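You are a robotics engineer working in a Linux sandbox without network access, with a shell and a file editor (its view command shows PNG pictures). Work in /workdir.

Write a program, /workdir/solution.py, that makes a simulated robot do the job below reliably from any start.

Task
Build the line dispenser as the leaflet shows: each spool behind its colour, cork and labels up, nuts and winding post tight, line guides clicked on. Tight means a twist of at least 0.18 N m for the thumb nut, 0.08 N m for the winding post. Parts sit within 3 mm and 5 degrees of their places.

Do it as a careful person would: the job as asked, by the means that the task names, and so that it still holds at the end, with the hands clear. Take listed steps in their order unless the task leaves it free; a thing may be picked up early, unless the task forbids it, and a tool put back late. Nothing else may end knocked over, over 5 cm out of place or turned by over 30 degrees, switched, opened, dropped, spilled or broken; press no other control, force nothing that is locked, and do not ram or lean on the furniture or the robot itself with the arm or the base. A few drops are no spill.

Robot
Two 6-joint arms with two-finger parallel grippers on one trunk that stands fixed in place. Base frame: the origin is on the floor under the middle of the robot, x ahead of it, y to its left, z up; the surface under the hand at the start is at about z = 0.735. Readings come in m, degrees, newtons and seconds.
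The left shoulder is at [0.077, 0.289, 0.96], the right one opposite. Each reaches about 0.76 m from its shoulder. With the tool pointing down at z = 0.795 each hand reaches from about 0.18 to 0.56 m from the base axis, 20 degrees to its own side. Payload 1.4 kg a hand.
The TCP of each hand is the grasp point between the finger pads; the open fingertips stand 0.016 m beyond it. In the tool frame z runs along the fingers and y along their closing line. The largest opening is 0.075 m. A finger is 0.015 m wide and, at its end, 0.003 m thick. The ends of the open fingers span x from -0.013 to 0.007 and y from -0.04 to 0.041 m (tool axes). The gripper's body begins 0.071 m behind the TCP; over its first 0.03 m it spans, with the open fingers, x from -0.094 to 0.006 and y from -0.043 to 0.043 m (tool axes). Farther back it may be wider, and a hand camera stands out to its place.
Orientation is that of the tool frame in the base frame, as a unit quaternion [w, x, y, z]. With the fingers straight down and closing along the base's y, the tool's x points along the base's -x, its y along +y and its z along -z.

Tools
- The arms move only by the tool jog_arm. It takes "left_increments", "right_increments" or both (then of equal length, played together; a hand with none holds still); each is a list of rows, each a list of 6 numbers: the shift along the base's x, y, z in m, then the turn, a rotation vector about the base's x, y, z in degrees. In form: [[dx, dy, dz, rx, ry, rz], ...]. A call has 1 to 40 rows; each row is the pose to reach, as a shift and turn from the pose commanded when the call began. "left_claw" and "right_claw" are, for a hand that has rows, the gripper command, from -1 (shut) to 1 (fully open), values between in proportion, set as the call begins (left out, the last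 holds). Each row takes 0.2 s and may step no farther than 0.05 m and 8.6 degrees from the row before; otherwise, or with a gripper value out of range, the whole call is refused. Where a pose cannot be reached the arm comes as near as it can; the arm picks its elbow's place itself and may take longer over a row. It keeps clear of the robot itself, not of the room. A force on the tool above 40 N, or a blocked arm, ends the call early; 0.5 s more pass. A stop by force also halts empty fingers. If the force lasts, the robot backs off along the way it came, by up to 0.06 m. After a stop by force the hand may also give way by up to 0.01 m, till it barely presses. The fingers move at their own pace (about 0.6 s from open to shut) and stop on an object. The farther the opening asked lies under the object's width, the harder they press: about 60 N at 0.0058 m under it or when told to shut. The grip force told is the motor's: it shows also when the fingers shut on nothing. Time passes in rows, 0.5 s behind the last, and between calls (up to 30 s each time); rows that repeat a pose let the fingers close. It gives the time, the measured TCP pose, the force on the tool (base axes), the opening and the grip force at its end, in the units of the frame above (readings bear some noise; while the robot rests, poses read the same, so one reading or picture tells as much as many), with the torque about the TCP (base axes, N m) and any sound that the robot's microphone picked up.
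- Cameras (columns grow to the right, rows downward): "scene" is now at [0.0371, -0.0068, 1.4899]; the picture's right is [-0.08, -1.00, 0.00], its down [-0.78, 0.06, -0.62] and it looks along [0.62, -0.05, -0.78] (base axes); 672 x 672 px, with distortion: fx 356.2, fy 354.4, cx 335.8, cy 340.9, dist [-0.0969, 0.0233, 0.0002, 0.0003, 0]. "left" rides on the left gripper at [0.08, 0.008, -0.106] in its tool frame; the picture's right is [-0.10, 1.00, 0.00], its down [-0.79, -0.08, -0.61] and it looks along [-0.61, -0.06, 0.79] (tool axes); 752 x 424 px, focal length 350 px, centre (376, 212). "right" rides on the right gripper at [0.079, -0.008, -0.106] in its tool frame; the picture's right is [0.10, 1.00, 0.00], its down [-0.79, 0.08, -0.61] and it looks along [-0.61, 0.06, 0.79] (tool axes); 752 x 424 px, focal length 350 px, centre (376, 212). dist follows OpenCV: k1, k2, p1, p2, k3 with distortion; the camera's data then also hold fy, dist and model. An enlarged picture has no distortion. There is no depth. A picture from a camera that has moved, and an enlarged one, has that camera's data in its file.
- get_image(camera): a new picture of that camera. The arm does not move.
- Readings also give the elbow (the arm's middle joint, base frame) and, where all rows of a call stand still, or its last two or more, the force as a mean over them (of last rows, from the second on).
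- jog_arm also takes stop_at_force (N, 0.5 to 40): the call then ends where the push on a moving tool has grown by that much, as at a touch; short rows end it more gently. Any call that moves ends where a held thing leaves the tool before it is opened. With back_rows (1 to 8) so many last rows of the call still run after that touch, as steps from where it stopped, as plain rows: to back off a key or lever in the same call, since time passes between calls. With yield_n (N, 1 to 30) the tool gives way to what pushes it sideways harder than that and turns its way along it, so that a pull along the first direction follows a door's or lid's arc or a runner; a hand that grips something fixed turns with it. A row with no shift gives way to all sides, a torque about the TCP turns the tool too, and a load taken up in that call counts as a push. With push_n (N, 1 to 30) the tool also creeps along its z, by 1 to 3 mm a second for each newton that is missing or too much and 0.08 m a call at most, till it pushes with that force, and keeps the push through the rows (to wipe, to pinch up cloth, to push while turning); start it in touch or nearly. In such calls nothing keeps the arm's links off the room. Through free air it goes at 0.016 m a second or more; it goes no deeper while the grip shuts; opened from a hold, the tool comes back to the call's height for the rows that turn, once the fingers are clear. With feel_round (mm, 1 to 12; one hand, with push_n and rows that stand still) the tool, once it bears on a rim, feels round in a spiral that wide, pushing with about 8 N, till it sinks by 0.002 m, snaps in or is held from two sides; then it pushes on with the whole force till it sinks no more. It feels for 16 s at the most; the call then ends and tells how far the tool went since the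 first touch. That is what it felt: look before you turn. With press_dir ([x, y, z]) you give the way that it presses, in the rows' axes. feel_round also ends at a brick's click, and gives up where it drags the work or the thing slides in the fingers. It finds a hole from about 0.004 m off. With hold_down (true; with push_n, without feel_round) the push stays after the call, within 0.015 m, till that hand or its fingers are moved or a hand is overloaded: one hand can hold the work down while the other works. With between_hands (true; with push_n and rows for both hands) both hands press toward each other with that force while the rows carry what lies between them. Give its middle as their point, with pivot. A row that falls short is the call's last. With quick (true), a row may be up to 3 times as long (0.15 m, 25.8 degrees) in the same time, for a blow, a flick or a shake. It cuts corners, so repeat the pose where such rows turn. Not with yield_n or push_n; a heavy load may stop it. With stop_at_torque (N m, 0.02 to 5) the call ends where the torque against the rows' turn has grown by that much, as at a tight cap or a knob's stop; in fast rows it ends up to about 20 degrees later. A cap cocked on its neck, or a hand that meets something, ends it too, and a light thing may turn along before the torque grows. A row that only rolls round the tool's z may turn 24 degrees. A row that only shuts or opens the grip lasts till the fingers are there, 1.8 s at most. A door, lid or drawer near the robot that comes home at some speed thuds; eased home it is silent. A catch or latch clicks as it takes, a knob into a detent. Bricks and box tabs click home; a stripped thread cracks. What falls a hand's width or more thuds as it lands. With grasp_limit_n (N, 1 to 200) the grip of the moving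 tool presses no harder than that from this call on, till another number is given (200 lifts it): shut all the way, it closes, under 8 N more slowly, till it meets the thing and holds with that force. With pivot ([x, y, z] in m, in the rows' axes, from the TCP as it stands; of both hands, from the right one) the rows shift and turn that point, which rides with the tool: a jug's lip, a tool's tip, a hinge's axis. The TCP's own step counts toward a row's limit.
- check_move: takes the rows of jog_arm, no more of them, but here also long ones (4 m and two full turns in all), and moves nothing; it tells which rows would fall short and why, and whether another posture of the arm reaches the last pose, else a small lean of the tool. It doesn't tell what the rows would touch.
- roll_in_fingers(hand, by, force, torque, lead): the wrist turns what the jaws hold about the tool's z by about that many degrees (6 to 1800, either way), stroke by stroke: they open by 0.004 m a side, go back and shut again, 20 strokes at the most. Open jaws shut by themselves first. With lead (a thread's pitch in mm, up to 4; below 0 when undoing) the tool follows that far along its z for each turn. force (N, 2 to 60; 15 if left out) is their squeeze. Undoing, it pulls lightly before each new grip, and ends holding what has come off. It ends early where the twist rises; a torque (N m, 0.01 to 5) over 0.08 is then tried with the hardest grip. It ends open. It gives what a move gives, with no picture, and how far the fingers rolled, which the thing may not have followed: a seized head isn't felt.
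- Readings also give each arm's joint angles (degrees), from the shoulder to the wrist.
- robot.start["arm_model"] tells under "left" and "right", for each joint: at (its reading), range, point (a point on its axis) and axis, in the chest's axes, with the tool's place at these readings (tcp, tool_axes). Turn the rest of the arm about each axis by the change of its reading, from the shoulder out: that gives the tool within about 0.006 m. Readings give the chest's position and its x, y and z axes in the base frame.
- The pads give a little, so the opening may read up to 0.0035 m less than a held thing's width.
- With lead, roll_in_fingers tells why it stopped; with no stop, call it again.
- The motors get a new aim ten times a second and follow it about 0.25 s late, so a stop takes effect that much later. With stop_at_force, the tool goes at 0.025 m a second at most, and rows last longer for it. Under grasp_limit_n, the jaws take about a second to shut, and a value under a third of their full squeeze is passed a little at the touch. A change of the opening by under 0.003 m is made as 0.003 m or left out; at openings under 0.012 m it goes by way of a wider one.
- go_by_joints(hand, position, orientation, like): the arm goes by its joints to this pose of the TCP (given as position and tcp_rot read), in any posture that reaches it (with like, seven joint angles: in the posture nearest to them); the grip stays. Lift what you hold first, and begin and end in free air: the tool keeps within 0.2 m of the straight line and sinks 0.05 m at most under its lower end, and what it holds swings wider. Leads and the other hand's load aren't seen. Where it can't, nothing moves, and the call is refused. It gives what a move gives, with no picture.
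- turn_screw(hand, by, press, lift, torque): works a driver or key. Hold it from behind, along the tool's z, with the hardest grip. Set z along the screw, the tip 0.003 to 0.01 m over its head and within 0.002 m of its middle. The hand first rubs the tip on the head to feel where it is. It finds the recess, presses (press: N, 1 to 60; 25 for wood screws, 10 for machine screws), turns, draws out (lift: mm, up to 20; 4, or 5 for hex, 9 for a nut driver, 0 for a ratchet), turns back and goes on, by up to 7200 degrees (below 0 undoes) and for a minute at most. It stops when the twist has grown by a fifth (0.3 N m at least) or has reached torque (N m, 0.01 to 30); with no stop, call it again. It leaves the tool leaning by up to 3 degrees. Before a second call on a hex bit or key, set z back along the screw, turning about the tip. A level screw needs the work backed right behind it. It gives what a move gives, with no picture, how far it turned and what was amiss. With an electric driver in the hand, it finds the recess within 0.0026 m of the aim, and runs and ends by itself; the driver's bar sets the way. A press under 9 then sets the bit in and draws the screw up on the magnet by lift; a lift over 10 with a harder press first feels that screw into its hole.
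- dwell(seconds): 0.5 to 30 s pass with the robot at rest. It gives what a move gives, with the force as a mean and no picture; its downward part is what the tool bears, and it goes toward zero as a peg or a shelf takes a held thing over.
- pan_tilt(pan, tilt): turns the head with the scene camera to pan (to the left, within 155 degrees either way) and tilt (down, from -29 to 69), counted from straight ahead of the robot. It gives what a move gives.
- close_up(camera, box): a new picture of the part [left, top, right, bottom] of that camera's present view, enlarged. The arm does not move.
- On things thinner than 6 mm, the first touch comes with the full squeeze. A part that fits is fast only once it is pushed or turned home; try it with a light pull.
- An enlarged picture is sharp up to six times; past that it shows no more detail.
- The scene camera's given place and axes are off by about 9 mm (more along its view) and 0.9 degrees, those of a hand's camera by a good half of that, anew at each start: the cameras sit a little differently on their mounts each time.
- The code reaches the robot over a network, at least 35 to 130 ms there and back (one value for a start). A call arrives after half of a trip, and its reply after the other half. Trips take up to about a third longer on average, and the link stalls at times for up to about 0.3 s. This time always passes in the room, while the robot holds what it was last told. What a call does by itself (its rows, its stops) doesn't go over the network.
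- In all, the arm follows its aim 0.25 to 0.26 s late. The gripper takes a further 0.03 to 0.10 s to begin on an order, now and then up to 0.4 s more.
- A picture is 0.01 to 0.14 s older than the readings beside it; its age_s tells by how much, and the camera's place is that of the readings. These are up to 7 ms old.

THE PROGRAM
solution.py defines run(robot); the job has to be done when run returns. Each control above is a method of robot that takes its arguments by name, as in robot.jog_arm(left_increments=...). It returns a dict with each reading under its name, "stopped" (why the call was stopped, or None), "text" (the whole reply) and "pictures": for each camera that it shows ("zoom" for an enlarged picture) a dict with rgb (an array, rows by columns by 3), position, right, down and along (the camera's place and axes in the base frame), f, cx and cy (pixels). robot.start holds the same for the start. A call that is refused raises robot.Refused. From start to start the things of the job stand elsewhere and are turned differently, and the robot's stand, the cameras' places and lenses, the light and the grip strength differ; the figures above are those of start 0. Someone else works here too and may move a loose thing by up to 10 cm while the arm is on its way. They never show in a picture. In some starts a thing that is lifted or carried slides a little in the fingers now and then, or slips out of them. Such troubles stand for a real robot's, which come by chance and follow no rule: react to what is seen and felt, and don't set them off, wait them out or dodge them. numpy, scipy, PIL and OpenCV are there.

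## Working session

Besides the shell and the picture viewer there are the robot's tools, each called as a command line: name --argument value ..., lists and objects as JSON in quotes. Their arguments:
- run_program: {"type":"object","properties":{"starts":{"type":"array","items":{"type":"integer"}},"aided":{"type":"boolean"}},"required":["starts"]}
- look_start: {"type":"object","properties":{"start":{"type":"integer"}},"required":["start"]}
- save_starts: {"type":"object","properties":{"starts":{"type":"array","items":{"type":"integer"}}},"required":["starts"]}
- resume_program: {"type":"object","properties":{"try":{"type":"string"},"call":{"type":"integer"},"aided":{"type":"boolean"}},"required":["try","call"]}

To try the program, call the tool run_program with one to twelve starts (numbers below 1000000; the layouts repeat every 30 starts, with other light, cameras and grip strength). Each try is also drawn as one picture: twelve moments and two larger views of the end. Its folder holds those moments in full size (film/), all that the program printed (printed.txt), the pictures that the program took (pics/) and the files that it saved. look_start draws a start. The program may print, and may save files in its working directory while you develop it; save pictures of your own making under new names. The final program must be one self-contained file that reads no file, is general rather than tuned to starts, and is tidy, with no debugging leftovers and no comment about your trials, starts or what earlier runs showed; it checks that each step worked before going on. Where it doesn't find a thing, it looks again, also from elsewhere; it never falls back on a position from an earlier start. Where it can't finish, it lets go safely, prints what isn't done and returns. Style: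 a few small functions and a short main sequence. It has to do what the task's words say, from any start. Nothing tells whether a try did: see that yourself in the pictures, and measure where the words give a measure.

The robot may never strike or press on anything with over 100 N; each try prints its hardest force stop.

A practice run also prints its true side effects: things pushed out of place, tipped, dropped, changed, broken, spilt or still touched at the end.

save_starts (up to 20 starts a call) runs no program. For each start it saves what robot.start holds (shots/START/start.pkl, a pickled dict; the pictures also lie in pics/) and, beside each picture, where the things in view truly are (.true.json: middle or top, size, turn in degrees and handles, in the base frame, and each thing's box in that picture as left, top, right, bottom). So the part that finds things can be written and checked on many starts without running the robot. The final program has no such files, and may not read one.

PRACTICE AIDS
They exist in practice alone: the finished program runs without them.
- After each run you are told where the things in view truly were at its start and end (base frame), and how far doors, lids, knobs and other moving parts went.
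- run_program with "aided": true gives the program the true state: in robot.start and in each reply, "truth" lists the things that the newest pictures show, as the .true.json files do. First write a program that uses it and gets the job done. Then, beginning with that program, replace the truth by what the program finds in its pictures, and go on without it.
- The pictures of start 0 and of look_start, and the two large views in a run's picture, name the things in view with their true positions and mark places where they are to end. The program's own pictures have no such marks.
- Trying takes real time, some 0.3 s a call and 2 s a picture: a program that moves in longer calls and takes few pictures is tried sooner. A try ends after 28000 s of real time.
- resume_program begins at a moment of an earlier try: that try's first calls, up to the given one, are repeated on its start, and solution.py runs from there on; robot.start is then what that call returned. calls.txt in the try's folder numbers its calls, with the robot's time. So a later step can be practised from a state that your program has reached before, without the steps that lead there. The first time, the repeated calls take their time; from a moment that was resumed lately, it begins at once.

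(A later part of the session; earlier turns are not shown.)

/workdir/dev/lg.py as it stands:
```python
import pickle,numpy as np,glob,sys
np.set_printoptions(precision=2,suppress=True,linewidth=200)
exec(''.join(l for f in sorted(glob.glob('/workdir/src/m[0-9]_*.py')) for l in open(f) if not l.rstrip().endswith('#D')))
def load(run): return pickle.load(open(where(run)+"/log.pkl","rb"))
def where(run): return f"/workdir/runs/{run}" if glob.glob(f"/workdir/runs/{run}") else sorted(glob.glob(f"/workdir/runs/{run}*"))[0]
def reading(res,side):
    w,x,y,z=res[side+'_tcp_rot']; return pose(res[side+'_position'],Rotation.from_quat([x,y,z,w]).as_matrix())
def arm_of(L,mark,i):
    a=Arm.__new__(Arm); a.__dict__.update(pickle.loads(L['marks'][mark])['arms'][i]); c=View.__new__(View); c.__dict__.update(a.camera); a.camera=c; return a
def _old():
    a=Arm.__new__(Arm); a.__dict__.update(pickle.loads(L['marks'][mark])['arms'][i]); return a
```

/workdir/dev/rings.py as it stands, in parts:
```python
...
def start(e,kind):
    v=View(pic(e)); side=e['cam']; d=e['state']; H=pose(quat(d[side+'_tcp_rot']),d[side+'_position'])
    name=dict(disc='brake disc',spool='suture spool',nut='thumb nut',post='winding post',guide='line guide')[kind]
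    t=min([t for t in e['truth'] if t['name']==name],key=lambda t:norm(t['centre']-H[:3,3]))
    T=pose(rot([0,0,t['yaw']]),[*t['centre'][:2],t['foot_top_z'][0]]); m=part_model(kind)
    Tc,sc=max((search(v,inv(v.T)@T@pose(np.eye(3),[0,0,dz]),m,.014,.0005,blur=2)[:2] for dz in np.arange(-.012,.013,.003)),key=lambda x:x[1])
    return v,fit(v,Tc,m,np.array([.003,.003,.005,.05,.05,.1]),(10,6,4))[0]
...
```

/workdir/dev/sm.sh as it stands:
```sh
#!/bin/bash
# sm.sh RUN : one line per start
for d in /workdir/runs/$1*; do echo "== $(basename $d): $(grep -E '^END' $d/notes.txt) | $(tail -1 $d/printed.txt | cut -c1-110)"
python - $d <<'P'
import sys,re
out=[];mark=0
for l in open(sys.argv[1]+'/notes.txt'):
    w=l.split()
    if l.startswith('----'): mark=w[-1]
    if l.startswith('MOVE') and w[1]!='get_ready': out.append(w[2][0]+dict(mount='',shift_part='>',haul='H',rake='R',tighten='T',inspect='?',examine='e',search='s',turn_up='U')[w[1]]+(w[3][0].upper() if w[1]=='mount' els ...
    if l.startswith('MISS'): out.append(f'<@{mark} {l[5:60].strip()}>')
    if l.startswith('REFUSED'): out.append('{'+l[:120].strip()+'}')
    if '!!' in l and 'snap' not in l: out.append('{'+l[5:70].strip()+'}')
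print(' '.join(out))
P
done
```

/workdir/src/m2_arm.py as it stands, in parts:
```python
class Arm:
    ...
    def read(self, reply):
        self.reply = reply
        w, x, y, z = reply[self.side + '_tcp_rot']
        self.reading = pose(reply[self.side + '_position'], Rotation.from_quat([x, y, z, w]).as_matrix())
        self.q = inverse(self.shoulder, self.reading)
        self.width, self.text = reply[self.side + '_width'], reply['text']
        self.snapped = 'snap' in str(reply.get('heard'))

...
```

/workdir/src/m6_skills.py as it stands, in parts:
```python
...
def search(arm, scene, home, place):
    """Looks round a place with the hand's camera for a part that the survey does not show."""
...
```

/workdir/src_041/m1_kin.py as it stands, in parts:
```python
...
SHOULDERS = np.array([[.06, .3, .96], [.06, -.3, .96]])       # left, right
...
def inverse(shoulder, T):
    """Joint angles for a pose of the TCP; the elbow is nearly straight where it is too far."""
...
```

run_program --starts '[420,421,422,423,424,425,426,427,428,429,430]'

```text
start 420: the program ran to its end; ended at 1845 s after 1060 calls; force stops 0; side effects: none; picture: runs/043_start420/film.png
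truly, at the start (base frame, m): dispenser base middle [0.594, 0.046, 0.769], turned -77.0 degrees; brake disc middle [0.441, 0.266, 0.74], turned 13.0 degrees; suture spool middle [0.656, 0.267, 0.749], turned -114.0 degrees; brake disc middle [0.447, -0.003, 0.74], turned -73.0 degrees; suture spool middle [0.602, 0.354, 0.749], turned -99.0 degrees; brake disc middle [0.571, 0.278, 0.74], turned 177.0 degrees; suture spool middle [0.49, 0.338, 0.749], turned -89.0 degrees; thumb nut middle [0.626, -0.243, 0.747], turned -24.0 degrees; line guide middle [0.544, -0.207, 0.755], turned -106.0 degrees; thumb nut middle [0.597, -0.307, 0.747], turned -24.0 degrees; line guide middle [0.523, -0.254, 0.755], turned -126.0 degrees; thumb nut middle [0.569, -0.371, 0.747], turned -24.0 degrees; line guide middle [0.501, -0.301, 0.755], turned -109.0 degrees; winding post middle [0.485, -0.35, 0.77], turned -24.0 degrees; fittings tray middle [0.55, -0.291, 0.74], turned -114.0 degrees
truly, at the end (base frame, m): dispenser base middle [0.354, 0.0, 0.769], turned -84.0 degrees; suture spool middle [0.373, 0.094, 0.771], turned -153.0 degrees; suture spool middle [0.38, 0.015, 0.771], turned -177.0 degrees; suture spool middle [0.388, -0.065, 0.771], turned 123.0 degrees; thumb nut middle [0.388, -0.065, 0.793], turned -9.0 degrees; line guide middle [0.321, 0.089, 0.763], turned -85.0 degrees; thumb nut middle [0.38, 0.015, 0.793], turned 1.0 degrees; line guide middle [0.329, 0.01, 0.763], turned -84.0 degrees; thumb nut middle [0.373, 0.094, 0.793], turned 0.0 degrees; line guide middle [0.336, -0.07, 0.763], turned -85.0 degrees; winding post middle [0.329, -0.123, 0.778], turned 27.0 degrees
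The line dispenser is built.

start 421: the program ran to its end; ended at 1661 s after 950 calls; force stops 0; side effects: none; picture: runs/043_start421/film.png
truly, at the start (base frame, m): dispenser base middle [0.434, 0.145, 0.769], turned -143.0 degrees; brake disc middle [0.375, 0.332, 0.74], turned -3.0 degrees; suture spool middle [0.539, 0.446, 0.749], turned -120.0 degrees; brake disc middle [0.528, 0.329, 0.74], turned 154.0 degrees; brake disc middle [0.45, 0.344, 0.74], turned -145.0 degrees; suture spool middle [0.447, 0.419, 0.749], turned -65.0 degrees; thumb nut middle [0.461, -0.146, 0.747], turned 23.0 degrees; line guide middle [0.378, -0.181, 0.755], turned -59.0 degrees; thumb nut middle [0.488, -0.211, 0.747], turned 23.0 degrees; line guide middle [0.398, -0.229, 0.755], turned -79.0 degrees; thumb nut middle [0.515, -0.276, 0.747], turned 23.0 degrees; line guide middle [0.418, -0.277, 0.755], turned -62.0 degrees; winding post middle [0.442, -0.322, 0.77], turned 23.0 degrees; fittings tray middle [0.444, -0.235, 0.74], turned -67.0 degrees
truly, at the end (base frame, m): dispenser base middle [0.381, 0.155, 0.769], turned -123.0 degrees; brake disc middle [0.455, 0.217, 0.752], turned -17.0 degrees; suture spool middle [0.454, 0.217, 0.771], turned 127.0 degrees; suture spool middle [0.411, 0.15, 0.771], turned -62.0 degrees; suture spool middle [0.368, 0.083, 0.771], turned -112.0 degrees; thumb nut middle [0.454, 0.217, 0.793], turned -9.0 degrees; line guide middle [0.411, 0.245, 0.763], turned 57.0 degrees; thumb nut middle [0.411, 0.15, 0.793], turned -1.0 degrees; line guide middle [0.367, 0.178, 0.763], turned 58.0 degrees; thumb nut middle [0.368, 0.082, 0.793], turned 56.0 degrees; line guide middle [0.324, 0.11, 0.763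], turned 57.0 degrees; winding post middle [0.286, 0.073, 0.778], turned 90.0 degrees; fittings tray middle [0.444, -0.235, 0.74], turned -67.0 degrees; tissue box middle [0.207, -0.885, 0.886], turned 176.0 degrees
The line dispenser is built.

start 422: the program ran to its end; ended at 1987 s after 1141 calls; force stops 0; side effects: none; picture: runs/043_start422/film.png
truly, at the start (base frame, m): dispenser base middle [0.465, 0.144, 0.769], turned -178.0 degrees; brake disc middle [0.554, 0.426, 0.74], turned -81.0 degrees; suture spool middle [0.576, 0.32, 0.749], turned -113.0 degrees; brake disc middle [0.686, 0.123, 0.74], turned 43.0 degrees; brake disc middle [0.409, 0.259, 0.74], turned 73.0 degrees; suture spool middle [0.473, 0.36, 0.749], turned -48.0 degrees; thumb nut middle [0.61, -0.069, 0.747], turned -25.0 degrees; line guide middle [0.529, -0.032, 0.755], turned -107.0 degrees; thumb nut middle [0.581, -0.133, 0.747], turned -25.0 degrees; line guide middle [0.507, -0.079, 0.755], turned -127.0 degrees; thumb nut middle [0.552, -0.197, 0.747], turned -25.0 degrees; line guide middle [0.485, -0.127, 0.755], turned -110.0 degrees; winding post middle [0.469, -0.175, 0.77], turned -25.0 degrees
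truly, at the end (base frame, m): dispenser base middle [0.376, 0.18, 0.769], turned 118.0 degrees; suture spool middle [0.395, 0.086, 0.771], turned 121.0 degrees; suture spool middle [0.356, 0.156, 0.771], turned -157.0 degrees; suture spool middle [0.319, 0.227, 0.771], turned -128.0 degrees; thumb nut middle [0.319, 0.226, 0.793], turned -43.0 degrees; line guide middle [0.364, 0.251, 0.763], turned -62.0 degrees; thumb nut middle [0.357, 0.156, 0.793], turned -83.0 degrees; line guide middle [0.402, 0.181, 0.763], turned -61.0 degrees; thumb nut middle [0.395, 0.085, 0.793], turned -10.0 degrees; line guide middle [0.441, 0.11, 0.763], turned -63.0 degrees; winding post middle [0.35, 0.302, 0.778], turned 135.0 degrees; tissue box middle [0.257, -0.835, 0.886], turned 176.0 degrees
The line dispenser is built.

start 423: the program ran to its end; ended at 2078 s after 1158 calls; force stops 1, the hardest at 40 N; side effects: none; picture: runs/043_start423/film.png
truly, at the start (base frame, m): dispenser base middle [0.46, 0.026, 0.769], turned -114.0 degrees; brake disc middle [0.252, 0.252, 0.74], turned 2.0 degrees; suture spool middle [0.538, 0.291, 0.749], turned -95.0 degrees; brake disc middle [0.66, 0.205, 0.74], turned -21.0 degrees; suture spool middle [0.619, 0.28, 0.749], turned -95.0 degrees; brake disc middle [0.618, 0.067, 0.74], turned 47.0 degrees; suture spool middle [0.447, 0.253, 0.749], turned -56.0 degrees; thumb nut middle [0.492, -0.294, 0.747], turned 11.0 degrees; line guide middle [0.404, -0.311, 0.755], turned -71.0 degrees; thumb nut middle [0.506, -0.363, 0.747], turned 11.0 degrees; line guide middle [0.414, -0.362, 0.755], turned -91.0 degrees; thumb nut middle [0.519, -0.432, 0.747], turned 11.0 degrees; line guide middle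 [0.424, -0.413, 0.755], turned -74.0 degrees; winding post middle [0.438, -0.462, 0.77], turned 11.0 degrees; fittings tray middle [0.457, -0.377, 0.74], turned -79.0 degrees
truly, at the end (base frame, m): dispenser base middle [0.337, 0.021, 0.769], turned -72.0 degrees; suture spool middle [0.335, 0.118, 0.771], turned -102.0 degrees; suture spool middle [0.36, 0.042, 0.771], turned -128.0 degrees; suture spool middle [0.385, -0.034, 0.771], turned -89.0 degrees; thumb nut middle [0.335, 0.117, 0.793], turned 41.0 degrees; line guide middle [0.286, 0.101, 0.763], turned -72.0 degrees; thumb nut middle [0.36, 0.041, 0.793], turned 121.0 degrees; line guide middle [0.311, 0.025, 0.763], turned -72.0 degrees; thumb nut middle [0.385, -0.035, 0.793], turned -17.0 degrees; line guide middle [0.336, -0.051, 0.763], turned 108.0 degrees; winding post middle [0.341, -0.104, 0.778], turned 68.0 degrees; fittings tray middle [0.457, -0.377, 0.74], turned -79.0 degrees
The line dispenser is built.

start 424: the program ran to its end; ended at 1620 s after 940 calls; force stops 0; side effects: none; picture: runs/043_start424/film.png
truly, at the start (base frame, m): dispenser base middle [0.419, -0.213, 0.769], turned 168.0 degrees; brake disc middle [0.575, -0.007, 0.74], turned 76.0 degrees; suture spool middle [0.441, 0.031, 0.749], turned -108.0 degrees; brake disc middle [0.662, -0.21, 0.74], turned 61.0 degrees; suture spool middle [0.545, 0.103, 0.749], turned -102.0 degrees; brake disc middle [0.611, 0.223, 0.74], turned -91.0 degrees; suture spool middle [0.43, 0.124, 0.749], turned -51.0 degrees; thumb nut middle [0.478, -0.375, 0.747], turned 5.0 degrees; line guide middle [0.389, -0.383, 0.755], turned -77.0 degrees; thumb nut middle [0.485, -0.444, 0.747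], turned 5.0 degrees; line guide middle [0.394, -0.435, 0.755], turned -97.0 degrees; thumb nut middle [0.491, -0.514, 0.747], turned 5.0 degrees; line guide middle [0.398, -0.486, 0.755], turned -80.0 degrees; winding post middle [0.408, -0.537, 0.77], turned 5.0 degrees; fittings tray middle [0.436, -0.454, 0.74], turned -85.0 degrees
truly, at the end (base frame, m): dispenser base middle [0.384, -0.14, 0.769], turned 142.0 degrees; suture spool middle [0.44, -0.218, 0.771], turned -39.0 degrees; suture spool middle [0.376, -0.169, 0.771], turned -155.0 degrees; suture spool middle [0.313, -0.12, 0.771], turned -84.0 degrees; thumb nut middle [0.44, -0.218, 0.793], turned 19.0 degrees; line guide middle [0.472, -0.177, 0.763], turned -38.0 degrees; thumb nut middle [0.377, -0.169, 0.793], turned 38.0 degrees; line guide middle [0.408, -0.128, 0.763], turned -38.0 degrees; thumb nut middle [0.313, -0.121, 0.793], turned -6.0 degrees; line guide middle [0.345, -0.079, 0.763], turned -38.0 degrees; winding post middle [0.311, -0.038, 0.778], turned 102.0 degrees; fittings tray middle [0.436, -0.454, 0.74], turned -85.0 degrees
The line dispenser is built.

start 425: the program ran to its end; ended at 1699 s after 832 calls; force stops 0; side effects: none; picture: runs/043_start425/film.png
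truly, at the start (base frame, m): dispenser base middle [0.496, 0.098, 0.769], turned -8.0 degrees; brake disc middle [0.685, 0.177, 0.74], turned 51.0 degrees; suture spool middle [0.593, 0.314, 0.749], turned -95.0 degrees; brake disc middle [0.715, 0.035, 0.74], turned -137.0 degrees; suture spool middle [0.783, 0.314, 0.749], turned -57.0 degrees; brake disc middle [0.512, -0.09, 0.74], turned 43.0 degrees; suture spool middle [0.453, 0.234, 0.749], turned -75.0 degrees; thumb nut middle [0.575, -0.242, 0.747], turned 28.0 degrees; line guide middle [0.495, -0.285, 0.755], turned -54.0 degrees; thumb nut middle [0.608, -0.304, 0.747], turned 28.0 degrees; line guide middle [0.52, -0.331, 0.755], turned -74.0 degrees; thumb nut middle [0.641, -0.366, 0.747], turned 28.0 degrees; line guide middle [0.545, -0.376, 0.755], turned -57.0 degrees; winding post middle [0.573, -0.419, 0.77], turned 28.0 degrees; fittings tray middle [0.566, -0.332, 0.74], turned -62.0 degrees
truly, at the end (base frame, m): dispenser base middle [0.356, -0.023, 0.769], turned -59.0 degrees; brake disc middle [0.375, 0.001, 0.752], turned 58.0 degrees; suture spool middle [0.333, 0.07, 0.771], turned -116.0 degrees; brake disc middle [0.415, -0.068, 0.752], turned -138.0 degrees; suture spool middle [0.796, 0.317, 0.749], turned -63.0 degrees; suture spool middle [0.453, 0.234, 0.749], turned -75.0 degrees; thumb nut middle [0.575, -0.242, 0.747], turned 28.0 degrees; line guide middle [0.495, -0.285, 0.755], turned -54.0 degrees; thumb nut middle [0.608, -0.304, 0.747], turned 28.0 degrees; line guide middle [0.52, -0.331, 0.755], turned -74.0 degrees; thumb nut middle [0.641, -0.366, 0.747], turned 28.0 degrees; line guide middle [0.545, -0.376, 0.755], turned -57.0 degrees; winding post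 middle [0.573, -0.419, 0.77], turned 28.0 degrees
Stopped: stopped in row 13 (left hand): the arm was blocked; the commanded pose is now the measured one. Not done: yellow spool, brown spool, blue nut, yellow nut, brown nut, blue guide, yellow guide, brown guide, post

start 426: the program ran to its end; ended at 1624 s after 939 calls; force stops 0; side effects: none; picture: runs/043_start426/film.png
truly, at the start (base frame, m): dispenser base middle [0.324, -0.022, 0.769], turned -15.0 degrees; brake disc middle [0.589, 0.014, 0.74], turned 147.0 degrees; suture spool middle [0.4, 0.219, 0.749], turned -126.0 degrees; brake disc middle [0.721, 0.393, 0.74], turned 161.0 degrees; suture spool middle [0.593, 0.226, 0.749], turned -124.0 degrees; brake disc middle [0.575, 0.326, 0.74], turned -15.0 degrees; suture spool middle [0.5, 0.285, 0.749], turned -31.0 degrees; thumb nut middle [0.496, -0.279, 0.747], turned -30.0 degrees; line guide middle [0.418, -0.234, 0.755], turned -112.0 degrees; thumb nut middle [0.461, -0.34, 0.747], turned -30.0 degrees; line guide middle [0.392, -0.279, 0.755], turned -132.0 degrees; thumb nut middle [0.426, -0.4, 0.747], turned -30.0 degrees; line guide middle [0.366, -0.324, 0.755], turned -115.0 degrees; winding post middle [0.345, -0.37, 0.77], turned -30.0 degrees; fittings tray middle [0.415, -0.319, 0.74], turned -120.0 degrees
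truly, at the end (base frame, m): dispenser base middle [0.347, -0.023, 0.769], turned -63.0 degrees; suture spool middle [0.331, 0.072, 0.771], turned -156.0 degrees; suture spool middle [0.366, 0.0, 0.771], turned -163.0 degrees; suture spool middle [0.403, -0.071, 0.771], turned -170.0 degrees; thumb nut middle [0.33, 0.071, 0.793], turned -84.0 degrees; line guide middle [0.284, 0.048, 0.763], turned -63.0 degrees; thumb nut middle [0.367, 0.0, 0.793], turned 0.0 degrees; line guide middle [0.32, -0.024, 0.763], turned -63.0 degrees; thumb nut middle [0.403, -0.072, 0.793], turned 1.0 degrees; line guide middle [0.356, -0.095, 0.763], turned 117.0 degrees; winding post middle [0.369, -0.147, 0.778], turned 12.0 degrees; fittings tray middle [0.415, -0.319, 0.74], turned -120.0 degrees
The line dispenser is built.

start 427: the program ran to its end; ended at 2033 s after 1146 calls; force stops 0; side effects: none; picture: runs/043_start427/film.png
truly, at the start (base frame, m): dispenser base middle [0.496, 0.103, 0.769], turned -13.0 degrees; brake disc middle [0.48, 0.446, 0.74], turned -84.0 degrees; suture spool middle [0.54, 0.312, 0.749], turned -136.0 degrees; brake disc middle [0.583, 0.401, 0.74], turned -81.0 degrees; suture spool middle [0.395, 0.333, 0.749], turned -80.0 degrees; thumb nut middle [0.615, -0.197, 0.747], turned -35.0 degrees; line guide middle [0.541, -0.146, 0.755], turned -117.0 degrees; thumb nut middle [0.575, -0.254, 0.747], turned -35.0 degrees; line guide middle [0.511, -0.188, 0.755], turned -137.0 degrees; thumb nut middle [0.535, -0.312, 0.747], turned -35.0 degrees; line guide middle [0.481, -0.231, 0.755], turned -120.0 degrees; winding post middle [0.456, -0.276, 0.77], turned -35.0 degrees; fittings tray middle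 [0.531, -0.23, 0.74], turned -125.0 degrees
truly, at the end (base frame, m): dispenser base middle [0.359, 0.007, 0.769], turned -71.0 degrees; suture spool middle [0.357, 0.103, 0.771], turned 173.0 degrees; suture spool middle [0.382, 0.027, 0.771], turned -131.0 degrees; suture spool middle [0.408, -0.048, 0.771], turned 168.0 degrees; thumb nut middle [0.408, -0.049, 0.793], turned -29.0 degrees; line guide middle [0.358, -0.065, 0.763], turned -71.0 degrees; thumb nut middle [0.382, 0.027, 0.793], turned 131.0 degrees; line guide middle [0.333, 0.011, 0.763], turned -72.0 degrees; thumb nut middle [0.357, 0.103, 0.793], turned 95.0 degrees; line guide middle [0.307, 0.086, 0.763], turned -71.0 degrees; winding post middle [0.364, -0.118, 0.778], turned 2.0 degrees
The line dispenser is built.

start 428: the program ran to its end; ended at 1824 s after 1040 calls; force stops 0; side effects: none; picture: runs/043_start428/film.png
truly, at the start (base frame, m): dispenser base middle [0.432, 0.21, 0.769], turned 177.0 degrees; brake disc middle [0.604, 0.089, 0.74], turned -38.0 degrees; suture spool middle [0.547, 0.394, 0.749], turned -105.0 degrees; brake disc middle [0.639, 0.279, 0.74], turned -108.0 degrees; suture spool middle [0.743, 0.362, 0.749], turned -72.0 degrees; brake disc middle [0.339, 0.443, 0.74], turned -89.0 degrees; suture spool middle [0.455, 0.449, 0.749], turned -48.0 degrees; thumb nut middle [0.508, -0.057, 0.747], turned 24.0 degrees; line guide middle [0.425, -0.093, 0.755], turned -58.0 degrees; thumb nut middle [0.536, -0.121, 0.747], turned 24.0 degrees; line guide middle [0.446, -0.141, 0.755], turned -78.0 degrees; thumb nut middle [0.564, -0.185, 0.747], turned 24.0 degrees; line guide middle [0.467, -0.188, 0.755], turned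 -61.0 degrees; winding post middle [0.492, -0.233, 0.77], turned 24.0 degrees; fittings tray middle [0.492, -0.145, 0.74], turned -66.0 degrees
truly, at the end (base frame, m): dispenser base middle [0.322, 0.072, 0.769], turned 90.0 degrees; suture spool middle [0.294, -0.019, 0.771], turned -80.0 degrees; suture spool middle [0.293, 0.06, 0.771], turned -164.0 degrees; suture spool middle [0.293, 0.141, 0.771], turned -83.0 degrees; thumb nut middle [0.294, -0.02, 0.793], turned -62.0 degrees; line guide middle [0.346, -0.02, 0.763], turned -90.0 degrees; thumb nut middle [0.294, 0.06, 0.793], turned -50.0 degrees; line guide middle [0.346, 0.06, 0.763], turned -90.0 degrees; thumb nut middle [0.294, 0.14, 0.793], turned 56.0 degrees; line guide middle [0.346, 0.14, 0.763], turned -90.0 degrees; winding post middle [0.357, 0.192, 0.778], turned 82.0 degrees; fittings tray middle [0.493, -0.151, 0.74], turned -65.0 degrees
The line dispenser is built.

start 429: the program ran to its end; ended at 1786 s after 1000 calls; force stops 1, the hardest at 40 N; side effects: none; picture: runs/043_start429/film.png
truly, at the start (base frame, m): dispenser base middle [0.497, 0.045, 0.769], turned -88.0 degrees; brake disc middle [0.627, -0.074, 0.74], turned -98.0 degrees; suture spool middle [0.54, 0.329, 0.749], turned -106.0 degrees; brake disc middle [0.547, 0.414, 0.74], turned 177.0 degrees; suture spool middle [0.583, 0.241, 0.749], turned -64.0 degrees; brake disc middle [0.665, 0.056, 0.74], turned -173.0 degrees; suture spool middle [0.41, 0.252, 0.749], turned -52.0 degrees; thumb nut middle [0.496, -0.213, 0.747], turned 3.0 degrees; line guide middle [0.406, -0.217, 0.755], turned -79.0 degrees; thumb nut middle [0.499, -0.283, 0.747], turned 3.0 degrees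; line guide middle [0.408, -0.269, 0.755], turned -99.0 degrees; thumb nut middle [0.502, -0.353, 0.747], turned 3.0 degrees; line guide middle [0.411, -0.321, 0.755], turned -82.0 degrees; winding post middle [0.418, -0.372, 0.77], turned 3.0 degrees; fittings tray middle [0.449, -0.29, 0.74], turned -87.0 degrees
truly, at the end (base frame, m): dispenser base middle [0.388, 0.017, 0.769], turned -76.0 degrees; suture spool middle [0.393, 0.113, 0.771], turned -142.0 degrees; suture spool middle [0.412, 0.036, 0.771], turned -98.0 degrees; suture spool middle [0.432, -0.042, 0.771], turned 174.0 degrees; thumb nut middle [0.393, 0.113, 0.793], turned 2.0 degrees; line guide middle [0.342, 0.1, 0.763], turned -75.0 degrees; thumb nut middle [0.412, 0.035, 0.793], turned 114.0 degrees; line guide middle [0.362, 0.023, 0.763], turned -76.0 degrees; thumb nut middle [0.432, -0.042, 0.793], turned 65.0 degrees; line guide middle [0.382, -0.055, 0.763], turned -76.0 degrees; winding post middle [0.383, -0.108, 0.778], turned 50.0 degrees; fittings tray middle [0.449, -0.29, 0.74], turned -87.0 degrees
The line dispenser is built.

start 430: the program ran to its end; ended at 2651 s after 1438 calls; force stops 2, the hardest at 40 N; side effects: none; picture: runs/043_start430/film.png
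truly, at the start (base frame, m): dispenser base middle [0.502, 0.041, 0.769], turned -91.0 degrees; brake disc middle [0.677, 0.084, 0.74], turned 143.0 degrees; suture spool middle [0.538, 0.314, 0.749], turned -120.0 degrees; brake disc middle [0.383, -0.097, 0.74], turned 151.0 degrees; suture spool middle [0.763, 0.255, 0.749], turned -74.0 degrees; brake disc middle [0.584, 0.43, 0.74], turned 167.0 degrees; suture spool middle [0.372, 0.337, 0.749], turned -54.0 degrees; thumb nut middle [0.629, -0.258, 0.747], turned -24.0 degrees; line guide middle [0.547, -0.221, 0.755], turned -106.0 degrees; thumb nut middle [0.601, -0.322, 0.747], turned -24.0 degrees; line guide middle [0.526, -0.269, 0.755], turned -126.0 degrees; thumb nut middle [0.572, -0.386, 0.747], turned -24.0 degrees; line guide middle [0.505, -0.316, 0.755], turned -109.0 degrees; winding post middle [0.489, -0.365, 0.77], turned -24.0 degrees; fittings tray middle [0.553, -0.306, 0.74], turned -114.0 degrees
truly, at the end (base frame, m): dispenser base middle [0.329, 0.006, 0.769], turned -66.0 degrees; brake disc middle [0.381, -0.046, 0.752], turned -132.0 degrees; suture spool middle [0.317, 0.102, 0.771], turned -138.0 degrees; suture spool middle [0.349, 0.028, 0.771], turned -114.0 degrees; suture spool middle [0.382, -0.045, 0.771], turned -33.0 degrees; thumb nut middle [0.382, -0.045, 0.793], turned 5.0 degrees; line guide middle [0.269, 0.08, 0.763], turned -66.0 degrees; thumb nut middle [0.349, 0.028, 0.793], turned 9.0 degrees; line guide middle [0.302, 0.007, 0.763], turned -66.0 degrees; thumb nut middle [0.317, 0.101, 0.793], turned 87.0 degrees; line guide middle [0.334, -0.066, 0.763], turned -66.0 degrees; winding post middle [0.344, -0.119, 0.778], turned 2.0 degrees
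The line dispenser is built.
```

```bash
cd /workdir/dev; bash sm.sh 043 | cut -c1-900
```

```text
== 043_start420: END t=1844.7 call=1060 pics=244 | The line dispenser is built.
r>d lHs rHs lHs lD rD {192 stopped in row 1 (right hand): it sank and bears again, or is} lD l>s lS l>s lS lS rN lTn rN lTn r>n rN <@684 the nut is not where it was> r?n ren rN rTn rG {884 stopped in row 1 (right hand): it sank and bears again, or is} rG {913 stopped in row 1 (right hand): it sank and bears again, or is} rG rP rTp <@976 the post is not between the fingers> rTp
== 043_start421: END t=1660.7 call=950 pics=204 | The line dispenser is built.
lHs lD lD lD lS l>s lS lS r>n lN lTn r>n lN lTn rN lTn r>g lG r>g lG rG rP lTp
== 043_start422: END t=1987.4 call=1141 pics=256 | The line dispenser is built.
l>d lHs lHs lD <@102 the disc is not where it was> l?d led lD lD l>d lD lS l>s lS lS rN lTn r>n lN lTn r>n lN lTn r>g lG r>g lG l>g lG r>p lP lTp
== 043_start423: END t=2078.3 call=1158 pics=285 | The line dispenser is built.
lHs lD l>d lD l>d lHs lD lS lS {274 stopped in row 6 (left hand): the force on the tool passed it} <@262 stopped in row 6 (left hand): the force on the tool pas> l?s les l>s {321 stopped in row 8 (left hand): the held thing left the tool; t} <@304 it has slipped out of the fingers> les les lS lS {397 stopped in row 1 (left hand): it sank and bears again, or is} rN lTn rN lTn rN rTn rG rG {871 stopped in row 1 (right hand): it sank and bears again, or is} rG <@879 the guide does not go onto its pin> r?g reg rG <@955 the guide does not go onto its pin> r?g reg rG {1057 stopped in row 1 (right hand): it sank and bears again, or i} rP rTp
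== 043_start424: END t=1620.0 call=940 pics=207 | The line dispenser is built.
rHs l>d rD r>d rD r>d rD rS l>s rS lS rN rTn rN rTn rN rTn rG rG {808 stopped in row 1 (right hand): it sank and bears again, or is} rG rP rTp
== 043_start425: END t=1699.3 call=832 pics=284 | Stopped: stopped in row 13 (left hand): the arm was blocked; the commanded pose is now the measured one. Not d
r>d lHs <@56 something is in the way beside the spindle> lHs rHs rD l>d lD lRd lRd lRd l>d rD <@280 the disc is not where it was> r?d led led l>d rD l>s lS lRs {446 stopped in row 7 (left hand): the arm was blocked (hand on so} <@434 stopped in row 7 (left hand): the arm was blocked (hand> les lRs lRs {480 stopped in row 12 (left hand): the arm was blocked; the comma} <@473 stopped in row 12 (left hand): the arm was blocked; the> les lRs {499 stopped in row 13 (left hand): the arm was blocked; the comma} <@492 stopped in row 13 (left hand): the arm was blocked; the> les lRs {518 stopped in row 13 (left hand): the arm was blocked; the comma} <@511 stopped in row 13 (left hand): the arm was blocked; the> les lRs <@530 the spool is not where it was> les lRs {557 stopped in row 13 (left hand): the arm was blocked; the comma} <@550 stopped in row 13 (left hand): the arm was blocked; the> les 
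== 043_start426: END t=1624.2 call=939 pics=212 | The line dispenser is built.
lHs rHs lD l>d lD lRd l>d lD lS lS lS rN lTn rN rTn rN rTn rG rG {807 stopped in row 1 (right hand): it sank and bears again, or is} rG {838 stopped in row 1 (right hand): it sank and bears again, or is} rP rTp
== 043_start427: END t=2032.7 call=1146 pics=263 | The line dispenser is built.
lHs rHs lD lHs lD l>s lRd lRd l>d lD lS {297 stopped in row 1 (left hand): it sank and bears again, or is} lS lS rN lTn rN lTn r>n rN rTn rG {838 stopped in row 5 (right hand): the arm was blocked; the comma} <@811 stopped in row 5 (right hand): the arm was blocked; the> l?g reg rG rG {942 stopped in row 4 (right hand): the arm was blocked; the comma} <@912 stopped in row 4 (right hand): the arm was blocked; the> l?g reg rG {1010 stopped in row 1 (right hand): it sank and bears again, or i} rG {1044 stopped in row 1 (right hand): it sank and bears again, or i} rP rTp
== 043_start428: END t=1823.9 call=1040 pics=225 | The line dispenser is built.
lHs lHs rHs rHs lD l>d lD l>d lD lS lRs l>s lS lS rN rTn rN lTn rN lTn rG rG {871 stopped in row 1 (right hand): it sank and bears again, or is} rG r>p lP lTp
== 043_start429: END t=1786.4 call=1000 pics=232 | The line dispenser is built.
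lHs lD r>d {107 stopped in row 2 (right hand): the force on the tool passed i} <@88 stopped in row 2 (right hand): the force on the tool pa> red r>d rD {180 stopped in row 1 (right hand): it sank and bears again, or is} l>d lD lS lS lS rN <@337 the base is not where it was> l?n ren rN lTn rN lTn rN rTn rG {839 stopped in row 1 (right hand): it sank and bears again, or is} rG rG rP rTp
== 043_start430: END t=2650.8 call=1438 pics=391 | The line dispenser is built.
r>d lHs rD <@81 the disc is not where it was> l?d red red rD lD l>d lD lS lRs l>s lS lS <@339 the spool is not on its pin> r?s res lss <@409 no spool is to be seen> rRs rS <@439 the spool is upside down> r?s res lUs les l>s les lUs les lS rN {647 stopped in row 3 (right hand): the force on the tool passed i} <@637 stopped in row 3 (right hand): the force on the tool pa> l?n ren ren rN <@684 the hand does not come to rest in its place> l?n ren rN lTn rN lTn r>n rN rTn rG {1222 stopped in row 1 (right hand): the force on the tool passed} <@1195 stopped in row 1 (right hand): the force on the tool pa> l?g rG rG lHn {1314 stopped in row 2 (left hand): the held thing left the tool;} <@1297 it has slipped out of the fingers> rHn rP rTp
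```

```bash
cd /workdir/dev; awk '/---- mark 4[23]/{p=1} p' ../runs/043_start425/notes.txt | grep -v "  face\|^SCENE" | cut -c1-170 | head -70; cat cl.py; python cl.py 043_start425 left 436 448 | cut -c1-220
```

```text
---- mark 434
MOVE rake left spool yellow [781. 312.] 0 60 90 [-0.11 -0.   -0.  ]
spool score 0.89 90 moved [14.93  5.92 -9.61] [ 2.3  -0.86  0.48]
spool score 0.77 81 moved [ 4.57 -3.48 -3.49] [ 0.91 -0.62 -0.08]
  off [-3.33  2.87  9.29] [-0.05 -0.11  0.34]
spool score 0.71 79 moved [ 4.14 -0.58  0.44] [ 0.74 -0.64 -1.  ]
  off [-3.88  0.04 -0.84] [ 0.01  0.07 -0.04]
  !! 446 stopped in row 7 (left hand): the arm was blocked (hand on something outside); the commanded pose is now the measured one
MISS stopped in row 7 (left hand): the arm was blocked (hand on something outside); the commanded pose is now the measured one
---- mark 451
MOVE examine left spool yellow [777. 313.] 0
LIES spool 0.84 30.97 6.61
EXAMINED spool 
---- mark 458
MOVE rake left spool yellow [772.92 306.12] 7 56 90 [-0.1 -0.  -0. ]
spool score 0.9 85 moved [17.91 11.77 -1.23] [ 2.18 -0.6  -2.39]
spool score 0.76 83 moved [ 7.73 -3.22 -5.92] [ 0.74 -0.35  0.26]
  off [-4.06  4.53 12.67] [-0.04 -0.63  0.11]
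spool score 0.39 71 moved [-5.7   4.68 -4.65] [-0.95 -1.67 -0.1 ]
  off [ 0.56 -3.75 -2.59] [-0.06  0.31 -0.44]
  rake [-10.4   -0.5   18.31] 
  rake [-44.1    0.8  -11.59] 
---- mark 473
MOVE rake left spool yellow [804. 322.] 0 60 90 [-0.13 -0.   -0.  ]
spool score 0.88 73 moved [ 3.02  0.59 -0.67] [ 2.05 -0.68  5.28]
  !! 480 stopped in row 12 (left hand): the arm was blocked; the commanded pose is now the measured one
MISS stopped in row 12 (left hand): the arm was blocked; the commanded pose is now the measured one
---- mark 485
MOVE examine left spool yellow [804. 322.] 0
LIES spool 0.82 30.12 0.18
EXAMINED spool 
---- mark 492
MOVE rake left spool yellow [788.79 308.92] 0 60 90 [-0.11 -0.   -0.  ]
spool score 0.88 84 moved [19.96 12.77 -1.06] [ 2.29 -1.08  4.55]
  !! 499 stopped in row 13 (left hand): the arm was blocked; the commanded pose is now the measured one
MISS stopped in row 13 (left hand): the arm was blocked; the commanded pose is now the measured one
---- mark 504
MOVE examine left spool yellow [804. 322.] 0
LIES spool 0.82 30.42 -7.69
EXAMINED spool 
---- mark 511
MOVE rake left spool yellow [788.5  309.12] -8 60 90 [-0.11 -0.   -0.  ]
spool score 0.88 80 moved [23.88 10.36 -4.31] [ 1.45 -1.06 -0.12]
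  !! 518 stopped in row 13 (left hand): the arm was blocked; the commanded pose is now the measured one
MISS stopped in row 13 (left hand): the arm was blocked; the commanded pose is now the measured one
---- mark 523
MOVE examine left spool yellow [804. 322.] 0
LIES spool 0.83 30.46 -0.34
EXAMINED spool 
---- mark 530
MOVE rake left spool yellow [789.66 309.82] 0 60 90 [-0.11 -0.   -0.  ]
spool score 0.9 78 moved [18.35 12.21  0.09] [ 2.61 -0.98  4.01]
spool score 0.14 64 moved [-8.12 -1.38 -2.76] [-0.53  0.54 -0.07]
spool score 0.25 67 moved [-27.12 -16.03   8.75] [ 0.73 -0.05  0.03]
MISS the spool is not where it was
---- mark 543
MOVE examine left spool yellow [804. 322.] 0
LIES spool 0.81 29.85 4.13
EXAMINED spool 
---- mark 550
MOVE rake left spool yellow [788.4  309.22] 4 60 90 [-0.11 -0.   -0.  ]
spool score 0.89 87 moved [21.18 12.24 -1.82] [ 2.1  -0.84 -0.17]
  !! 557 stopped in row 13 (left hand): the arm was blocked; the commanded pose is now the measured one
MISS stopped in row 13 (left hand): the arm was blocked; the commanded pose is now the measured one
---- mark 562
MOVE examine left spool yellow [804. 322.] 0
LIES spool 0.82 30.01 6.02
EXAMINED spool 
---- mark 569
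MOVE rake left spool yellow [788.21 309.21] 6 60 90 [-0.11 -0.   -0.  ]
exec(open('/workdir/dev/lg.py').read())
L=load(sys.argv[1]); side=sys.argv[2]
for n,name,kw,res,p in L['log']:
    if int(sys.argv[3])<=n<=int(sys.argv[4]) and side+'_position' in res and name not in('get_image','close_up'): print(n,name[:3],{k:(round(v,2) if isinstance(v,float) else v) for k,v in kw.items() if k not in('position','orientation','like','press_dir')},np.array(res[side+'_position'])*1e3,res[side+'_width'],res[side+'_wrist_force'],res.get('heard'),str(res.get('stopped'))[:60])
438 go_ {'hand': 'left'} [197.1 527.  948.7] 0.0746 [0.0, 0.2, 0.8] None None
439 jog {'left_claw': -0.89} [729.3 312.5 845.4] 0.0032 [-7.4, 1.3, 2.0] None None
441 jog {} [781.6 320.  780.7] 0.0032 [-0.5, 0.0, 1.1] None None
443 jog {} [785.2 316.6 771. ] 0.0032 [-1.3, -1.2, 2.2] None None
445 jog {} [780.5 316.5 743.3] 0.0032 [-0.8, -0.1, 1.8] None None
446 jog {} [789.3 315.4 757.3] 0.003 [3.7, -0.1, -0.1] None stopped in row 7 (left hand): the arm was blocked (hand on s
447 jog {} [789.9 314.7 758. ] 0.003 [4.8, -0.7, -1.0] None None
448 jog {'left_claw': -0.39} [793.4 315.1 766.1] 0.023 [3.3, -1.0, -0.8] None None
```

View /workdir/runs/043_start425/film.png

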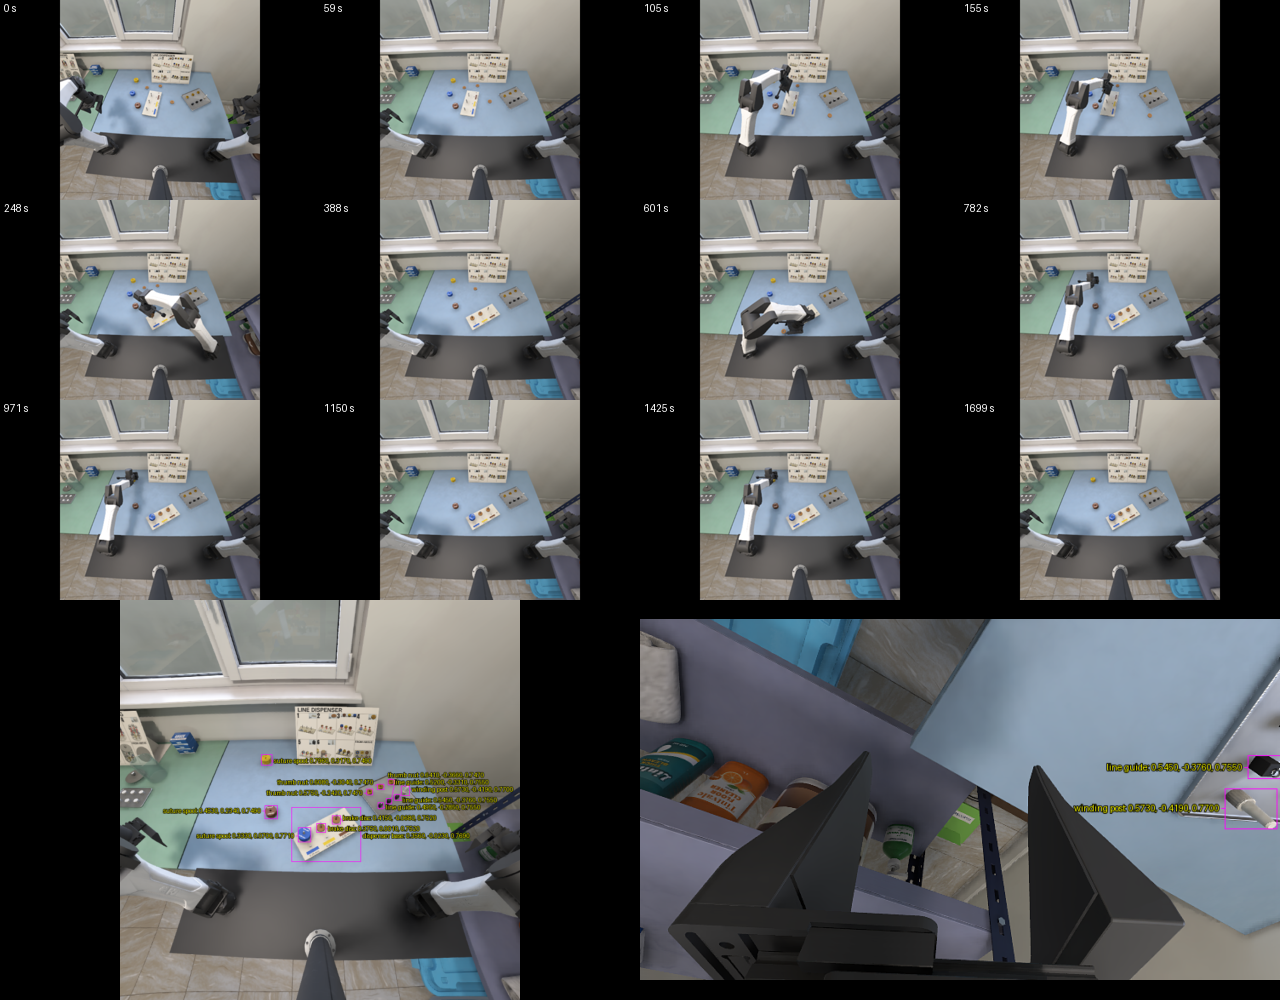

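```bash
cd /workdir/dev; cat > st6.py <<'E'
import glob,re,numpy as np,sys
for d in sorted(sum((glob.glob(f'/workdir/runs/{p}*') for p in sys.argv[1:]),[])):
    segs=open(d+'/notes.txt').read().split('---- mark ')
    out=[]
    for s in segs:
        m=re.search(r'MOVE rake (\w+) (\w+)[^\[]*\[ *([-\d.]+) +([-\d.]+) *\] \S+ (\S+) (\S+)',s)
        if not m: continue
        r=np.hypot(float(m[3])-60,float(m[4])-(300 if m[1]=='left' else -300))
        if r<600: continue
        rk=re.findall(r'  rake \[ *([-\d.]+) +([-\d.]+) +([-\d.]+) *\]',s); ms=re.search(r'MISS (.*)',s)
        out.append(f"{s.split()[0]}:{m[2][0]} r{r:.0f} t{m[5]} n{len(rk)}"+(f" {np.hypot(float(rk[-1][0]),float(rk[-1][1])):.0f}mm dz{float(rk[-1][2]):.0f}" if rk else '')+(' !'+('blocked' if 'blocked' in ms[1] else 'force' if 'force' in ms[1] else ms[1][-14:]) if ms else ''))
    if out: print(d.split('/')[-1],' | '.join(out[:7]))
E
python st6.py 037 038 039 040 041 043
```

```text
038_start12 318:d r692 t48 n4 82mm dz0
038_start14 438:s r664 t48 n3 62mm dz0
038_start21 209:d r674 t48 n3 60mm dz0 | 472:s r640 t48 n2 41mm dz0
038_start24 255:s r677 t48 n3 77mm dz-26 | 271:s r664 t48 n3 63mm dz0
038_start7 183:d r710 t48 n2 45mm dz-9 | 199:d r688 t48 n1 24mm dz-9 | 213:d r689 t48 n4 80mm dz0
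038_start8 329:s r680 t48 n4 81mm dz0
039_start302 188:d r654 t48 n2 44mm dz-9
039_start305 223:d r711 t56 n5 103mm dz-0 | 351:s r725 t60 n0 !h the readings | 373:s r736 t60 n0 !h the readings | 393:s r726 t60 n0 !h the readings | 413:s r722 t60 n0 !blocked | 444:s r723 t60 n6 122mm dz-0
039_start306 175:d r664 t48 n1 25mm dz-9 | 190:d r669 t48 n3 62mm dz0
039_start310 272:s r715 t48 n5 101mm dz0
039_start311 290:d r703 t48 n4 86mm dz-9
039_start315 241:s r699 t48 n5 102mm dz-0
040_start318 194:d r718 t52 n6 121mm dz-0
040_start320 313:d r741 t60 n7 141mm dz-0
040_start322 229:s r720 t52 n6 124mm dz0
040_start325 171:d r680 t48 n4 80mm dz-0 | 308:s r668 t48 n0 !t where it was | 328:s r656 t48 n3 61mm dz-0
040_start326 171:d r689 t48 n2 46mm dz-9 | 186:d r676 t48 n2 46mm dz-9 | 283:s r664 t48 n3 64mm dz1
040_start327 248:s r706 t48 n3 70mm dz-8 | 265:s r670 t48 n3 80mm dz-26
040_start336 207:d r664 t48 n3 62mm dz1
041_start365 269:d r706 t52 n0 !blocked | 293:d r698 t48 n0 !force | 315:d r698 t48 n0 !t in its place | 348:d r698 t52 n5 102mm dz1 | 483:s r723 t60 n0 !blocked | 507:s r712 t56 n0 !t in its place | 540:s r713 t56 n0 !t in its place
041_start370 355:s r688 t48 n2 55mm dz-26 | 379:s r659 t48 n1 48mm dz-43
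041_start371 265:d r704 t48 n2 45mm dz-9 | 280:d r687 t48 n2 47mm dz-9 | 295:d r682 t48 n1 27mm dz-9 | 308:d r683 t48 n1 28mm dz-9 | 321:d r682 t48 n2 47mm dz-9
041_start375 371:s r693 t48 n4 83mm dz0
041_start378 321:d r717 t52 n6 123mm dz-0
041_start380 403:d r738 t60 n7 141mm dz-0
043_start425 210:d r705 t52 n3 70mm dz-13 | 228:d r668 t48 n2 49mm dz-9 | 245:d r657 t48 n3 64mm dz0 | 434:s r721 t60 n0 !blocked | 458:s r713 t56 n2 44mm dz-12 | 473:s r744 t60 n0 !blocked | 492:s r729 t60 n0 !blocked
043_start426 168:d r670 t48 n3 59mm dz1
043_start427 192:d r705 t48 n2 45mm dz-9 | 205:d r688 t48 n4 83mm dz0
043_start428 297:s r681 t48 n4 81mm dz0
043_start430 272:s r702 t48 n5 103mm dz0
```

```bash
cd /workdir/dev; python cl.py 043_start425 left 463 482 | cut -c1-170; python kv.py 043_start425 440-444 464-468 cols=2 w=600
```

```text
463 jog {'left_claw': -0.89} [720.3 304.9 843.4] 0.0037 [-7.3, 0.2, 1.4] None None
465 jog {} [779.2 321.9 784.4] 0.0037 [0.2, 0.5, 0.6] None None
467 jog {} [778.1 318.2 764.5] 0.0037 [-1.6, -0.1, 0.3] None None
469 jog {} [781.9 319.2 764.6] 0.0035 [-8.3, -0.3, 5.0] None None
470 jog {} [779.4 318.8 757.3] 0.0034 [-8.2, 0.1, 4.9] None None
471 jog {} [769.  318.3 775.6] 0.003 [9.8, -0.3, 3.9] None None
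472 jog {} [735.3 319.6 745.7] 0.0034 [8.4, -1.0, 0.8] None None
473 jog {} [736.8 319.8 803. ] 0.0037 [2.5, -0.7, -1.6] None None
474 jog {'left_claw': 1.0} [193.8 529.7 929.8] 0.075 [2.2, 3.0, 1.5] None None
477 go_ {'hand': 'left'} [193.4 529.1 929.7] 0.075 [-0.5, -0.6, -0.2] None None
478 jog {'left_claw': -0.89} [752.  322.  841.1] 0.0058 [-8.1, 1.2, 1.7] None None
480 jog {} [788.3 322.4 768.5] 0.0058 [4.0, -0.6, -0.3] None stopped in row 12 (left hand): the arm was blocked; the comm
481 jog {} [784.7 322.7 762.8] 0.0058 [3.3, 0.0, -3.0] None None
482 jog {'left_claw': -0.31} [792.1 322.9 784.7] 0.0258 [-1.8, 0.5, 1.1] None None
6
```

View /workdir/pics/a.png

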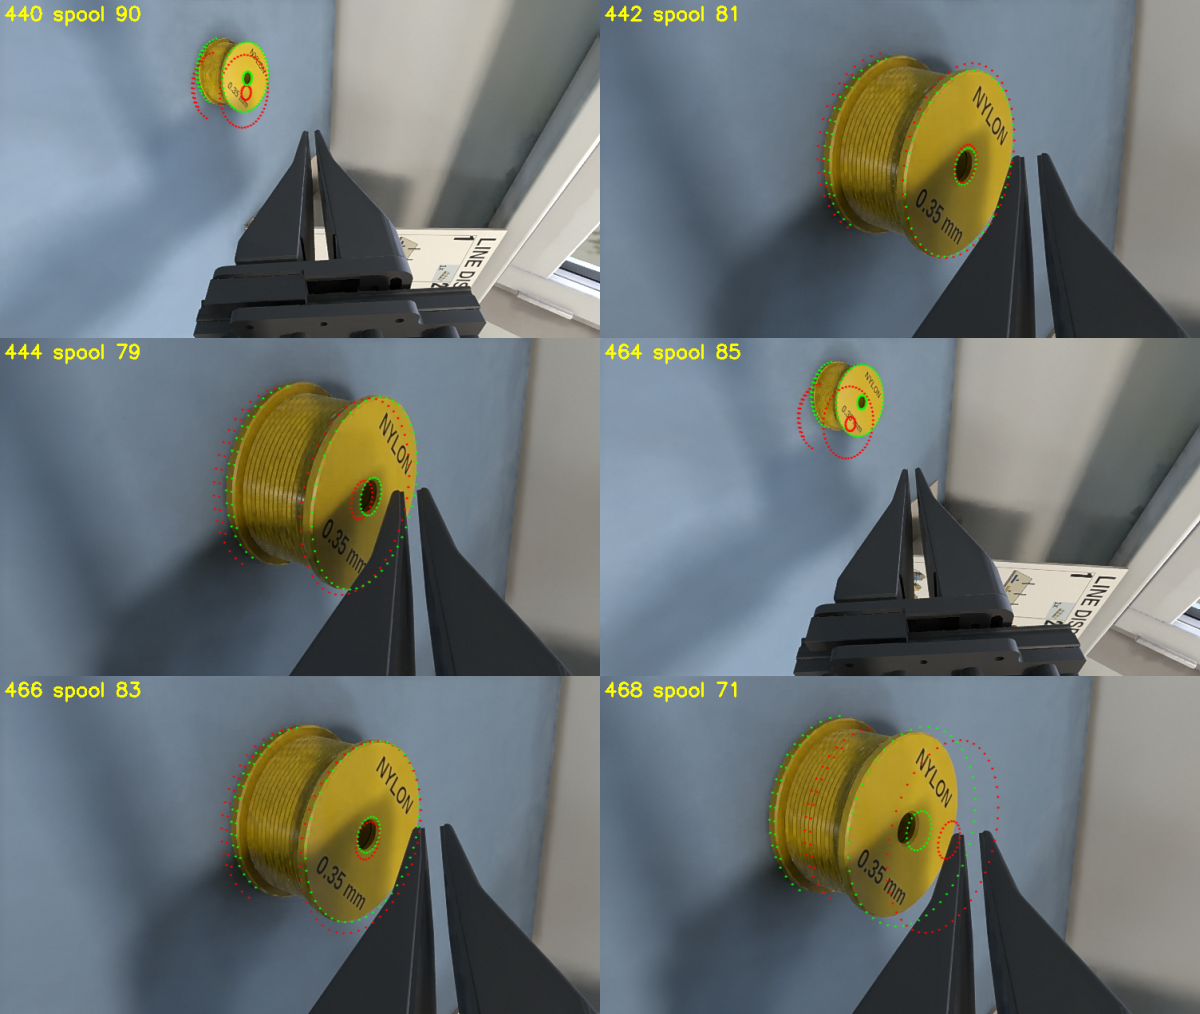

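```bash
cd /workdir/dev; cat > t.py <<'E'
exec(open('/workdir/dev/lg.py').read())
S=pickle.load(open('/workdir/shots/5/start.pkl','rb')); m=S['arm_model']['left']
print([(j['range']) for j in (m['joints'] if 'joints' in m else m) ] if True else m)
for run,side,lo,hi in (('043_start425','left',439,447),('043_start425','left',463,482),('041_start365','left',274,282),('041_start365','left',488,497),('040_start320','left',318,332)):
    L=load(run); print(run)
    for n,name,kw,res,p in L['log']:
        if lo<=n<=hi and name=='jog_arm':
            T=reading(res,side); print(n,T[:3,3]*1e3,'tilt',round(np.degrees(np.arccos(-T[2,2])),1),res[side+'_joint angles'],inverse(SHOULDERS[0],T)[1:4],str(res['stopped'])[:50])
E
python t.py | cut -c1-200; grep -n "jog_arm" ../runs/043_start425/calls.txt | sed -n 1,2p | cut -c1-300; awk '$1==480||$1=="480:"' ../runs/043_start425/calls.txt | cut -c1-300
```

```text
4:4 5.2 s jog_arm
5:5 7.4 s jog_arm
480 871.5 s jog_armTraceback (most recent call last):
  File "/workdir/dev/t.py", line 3, in <module>
    print([(j['range']) for j in (m['joints'] if 'joints' in m else m) ] if True else m)
            ~^^^^^^^^^
TypeError: string indices must be integers, not 'str'
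```

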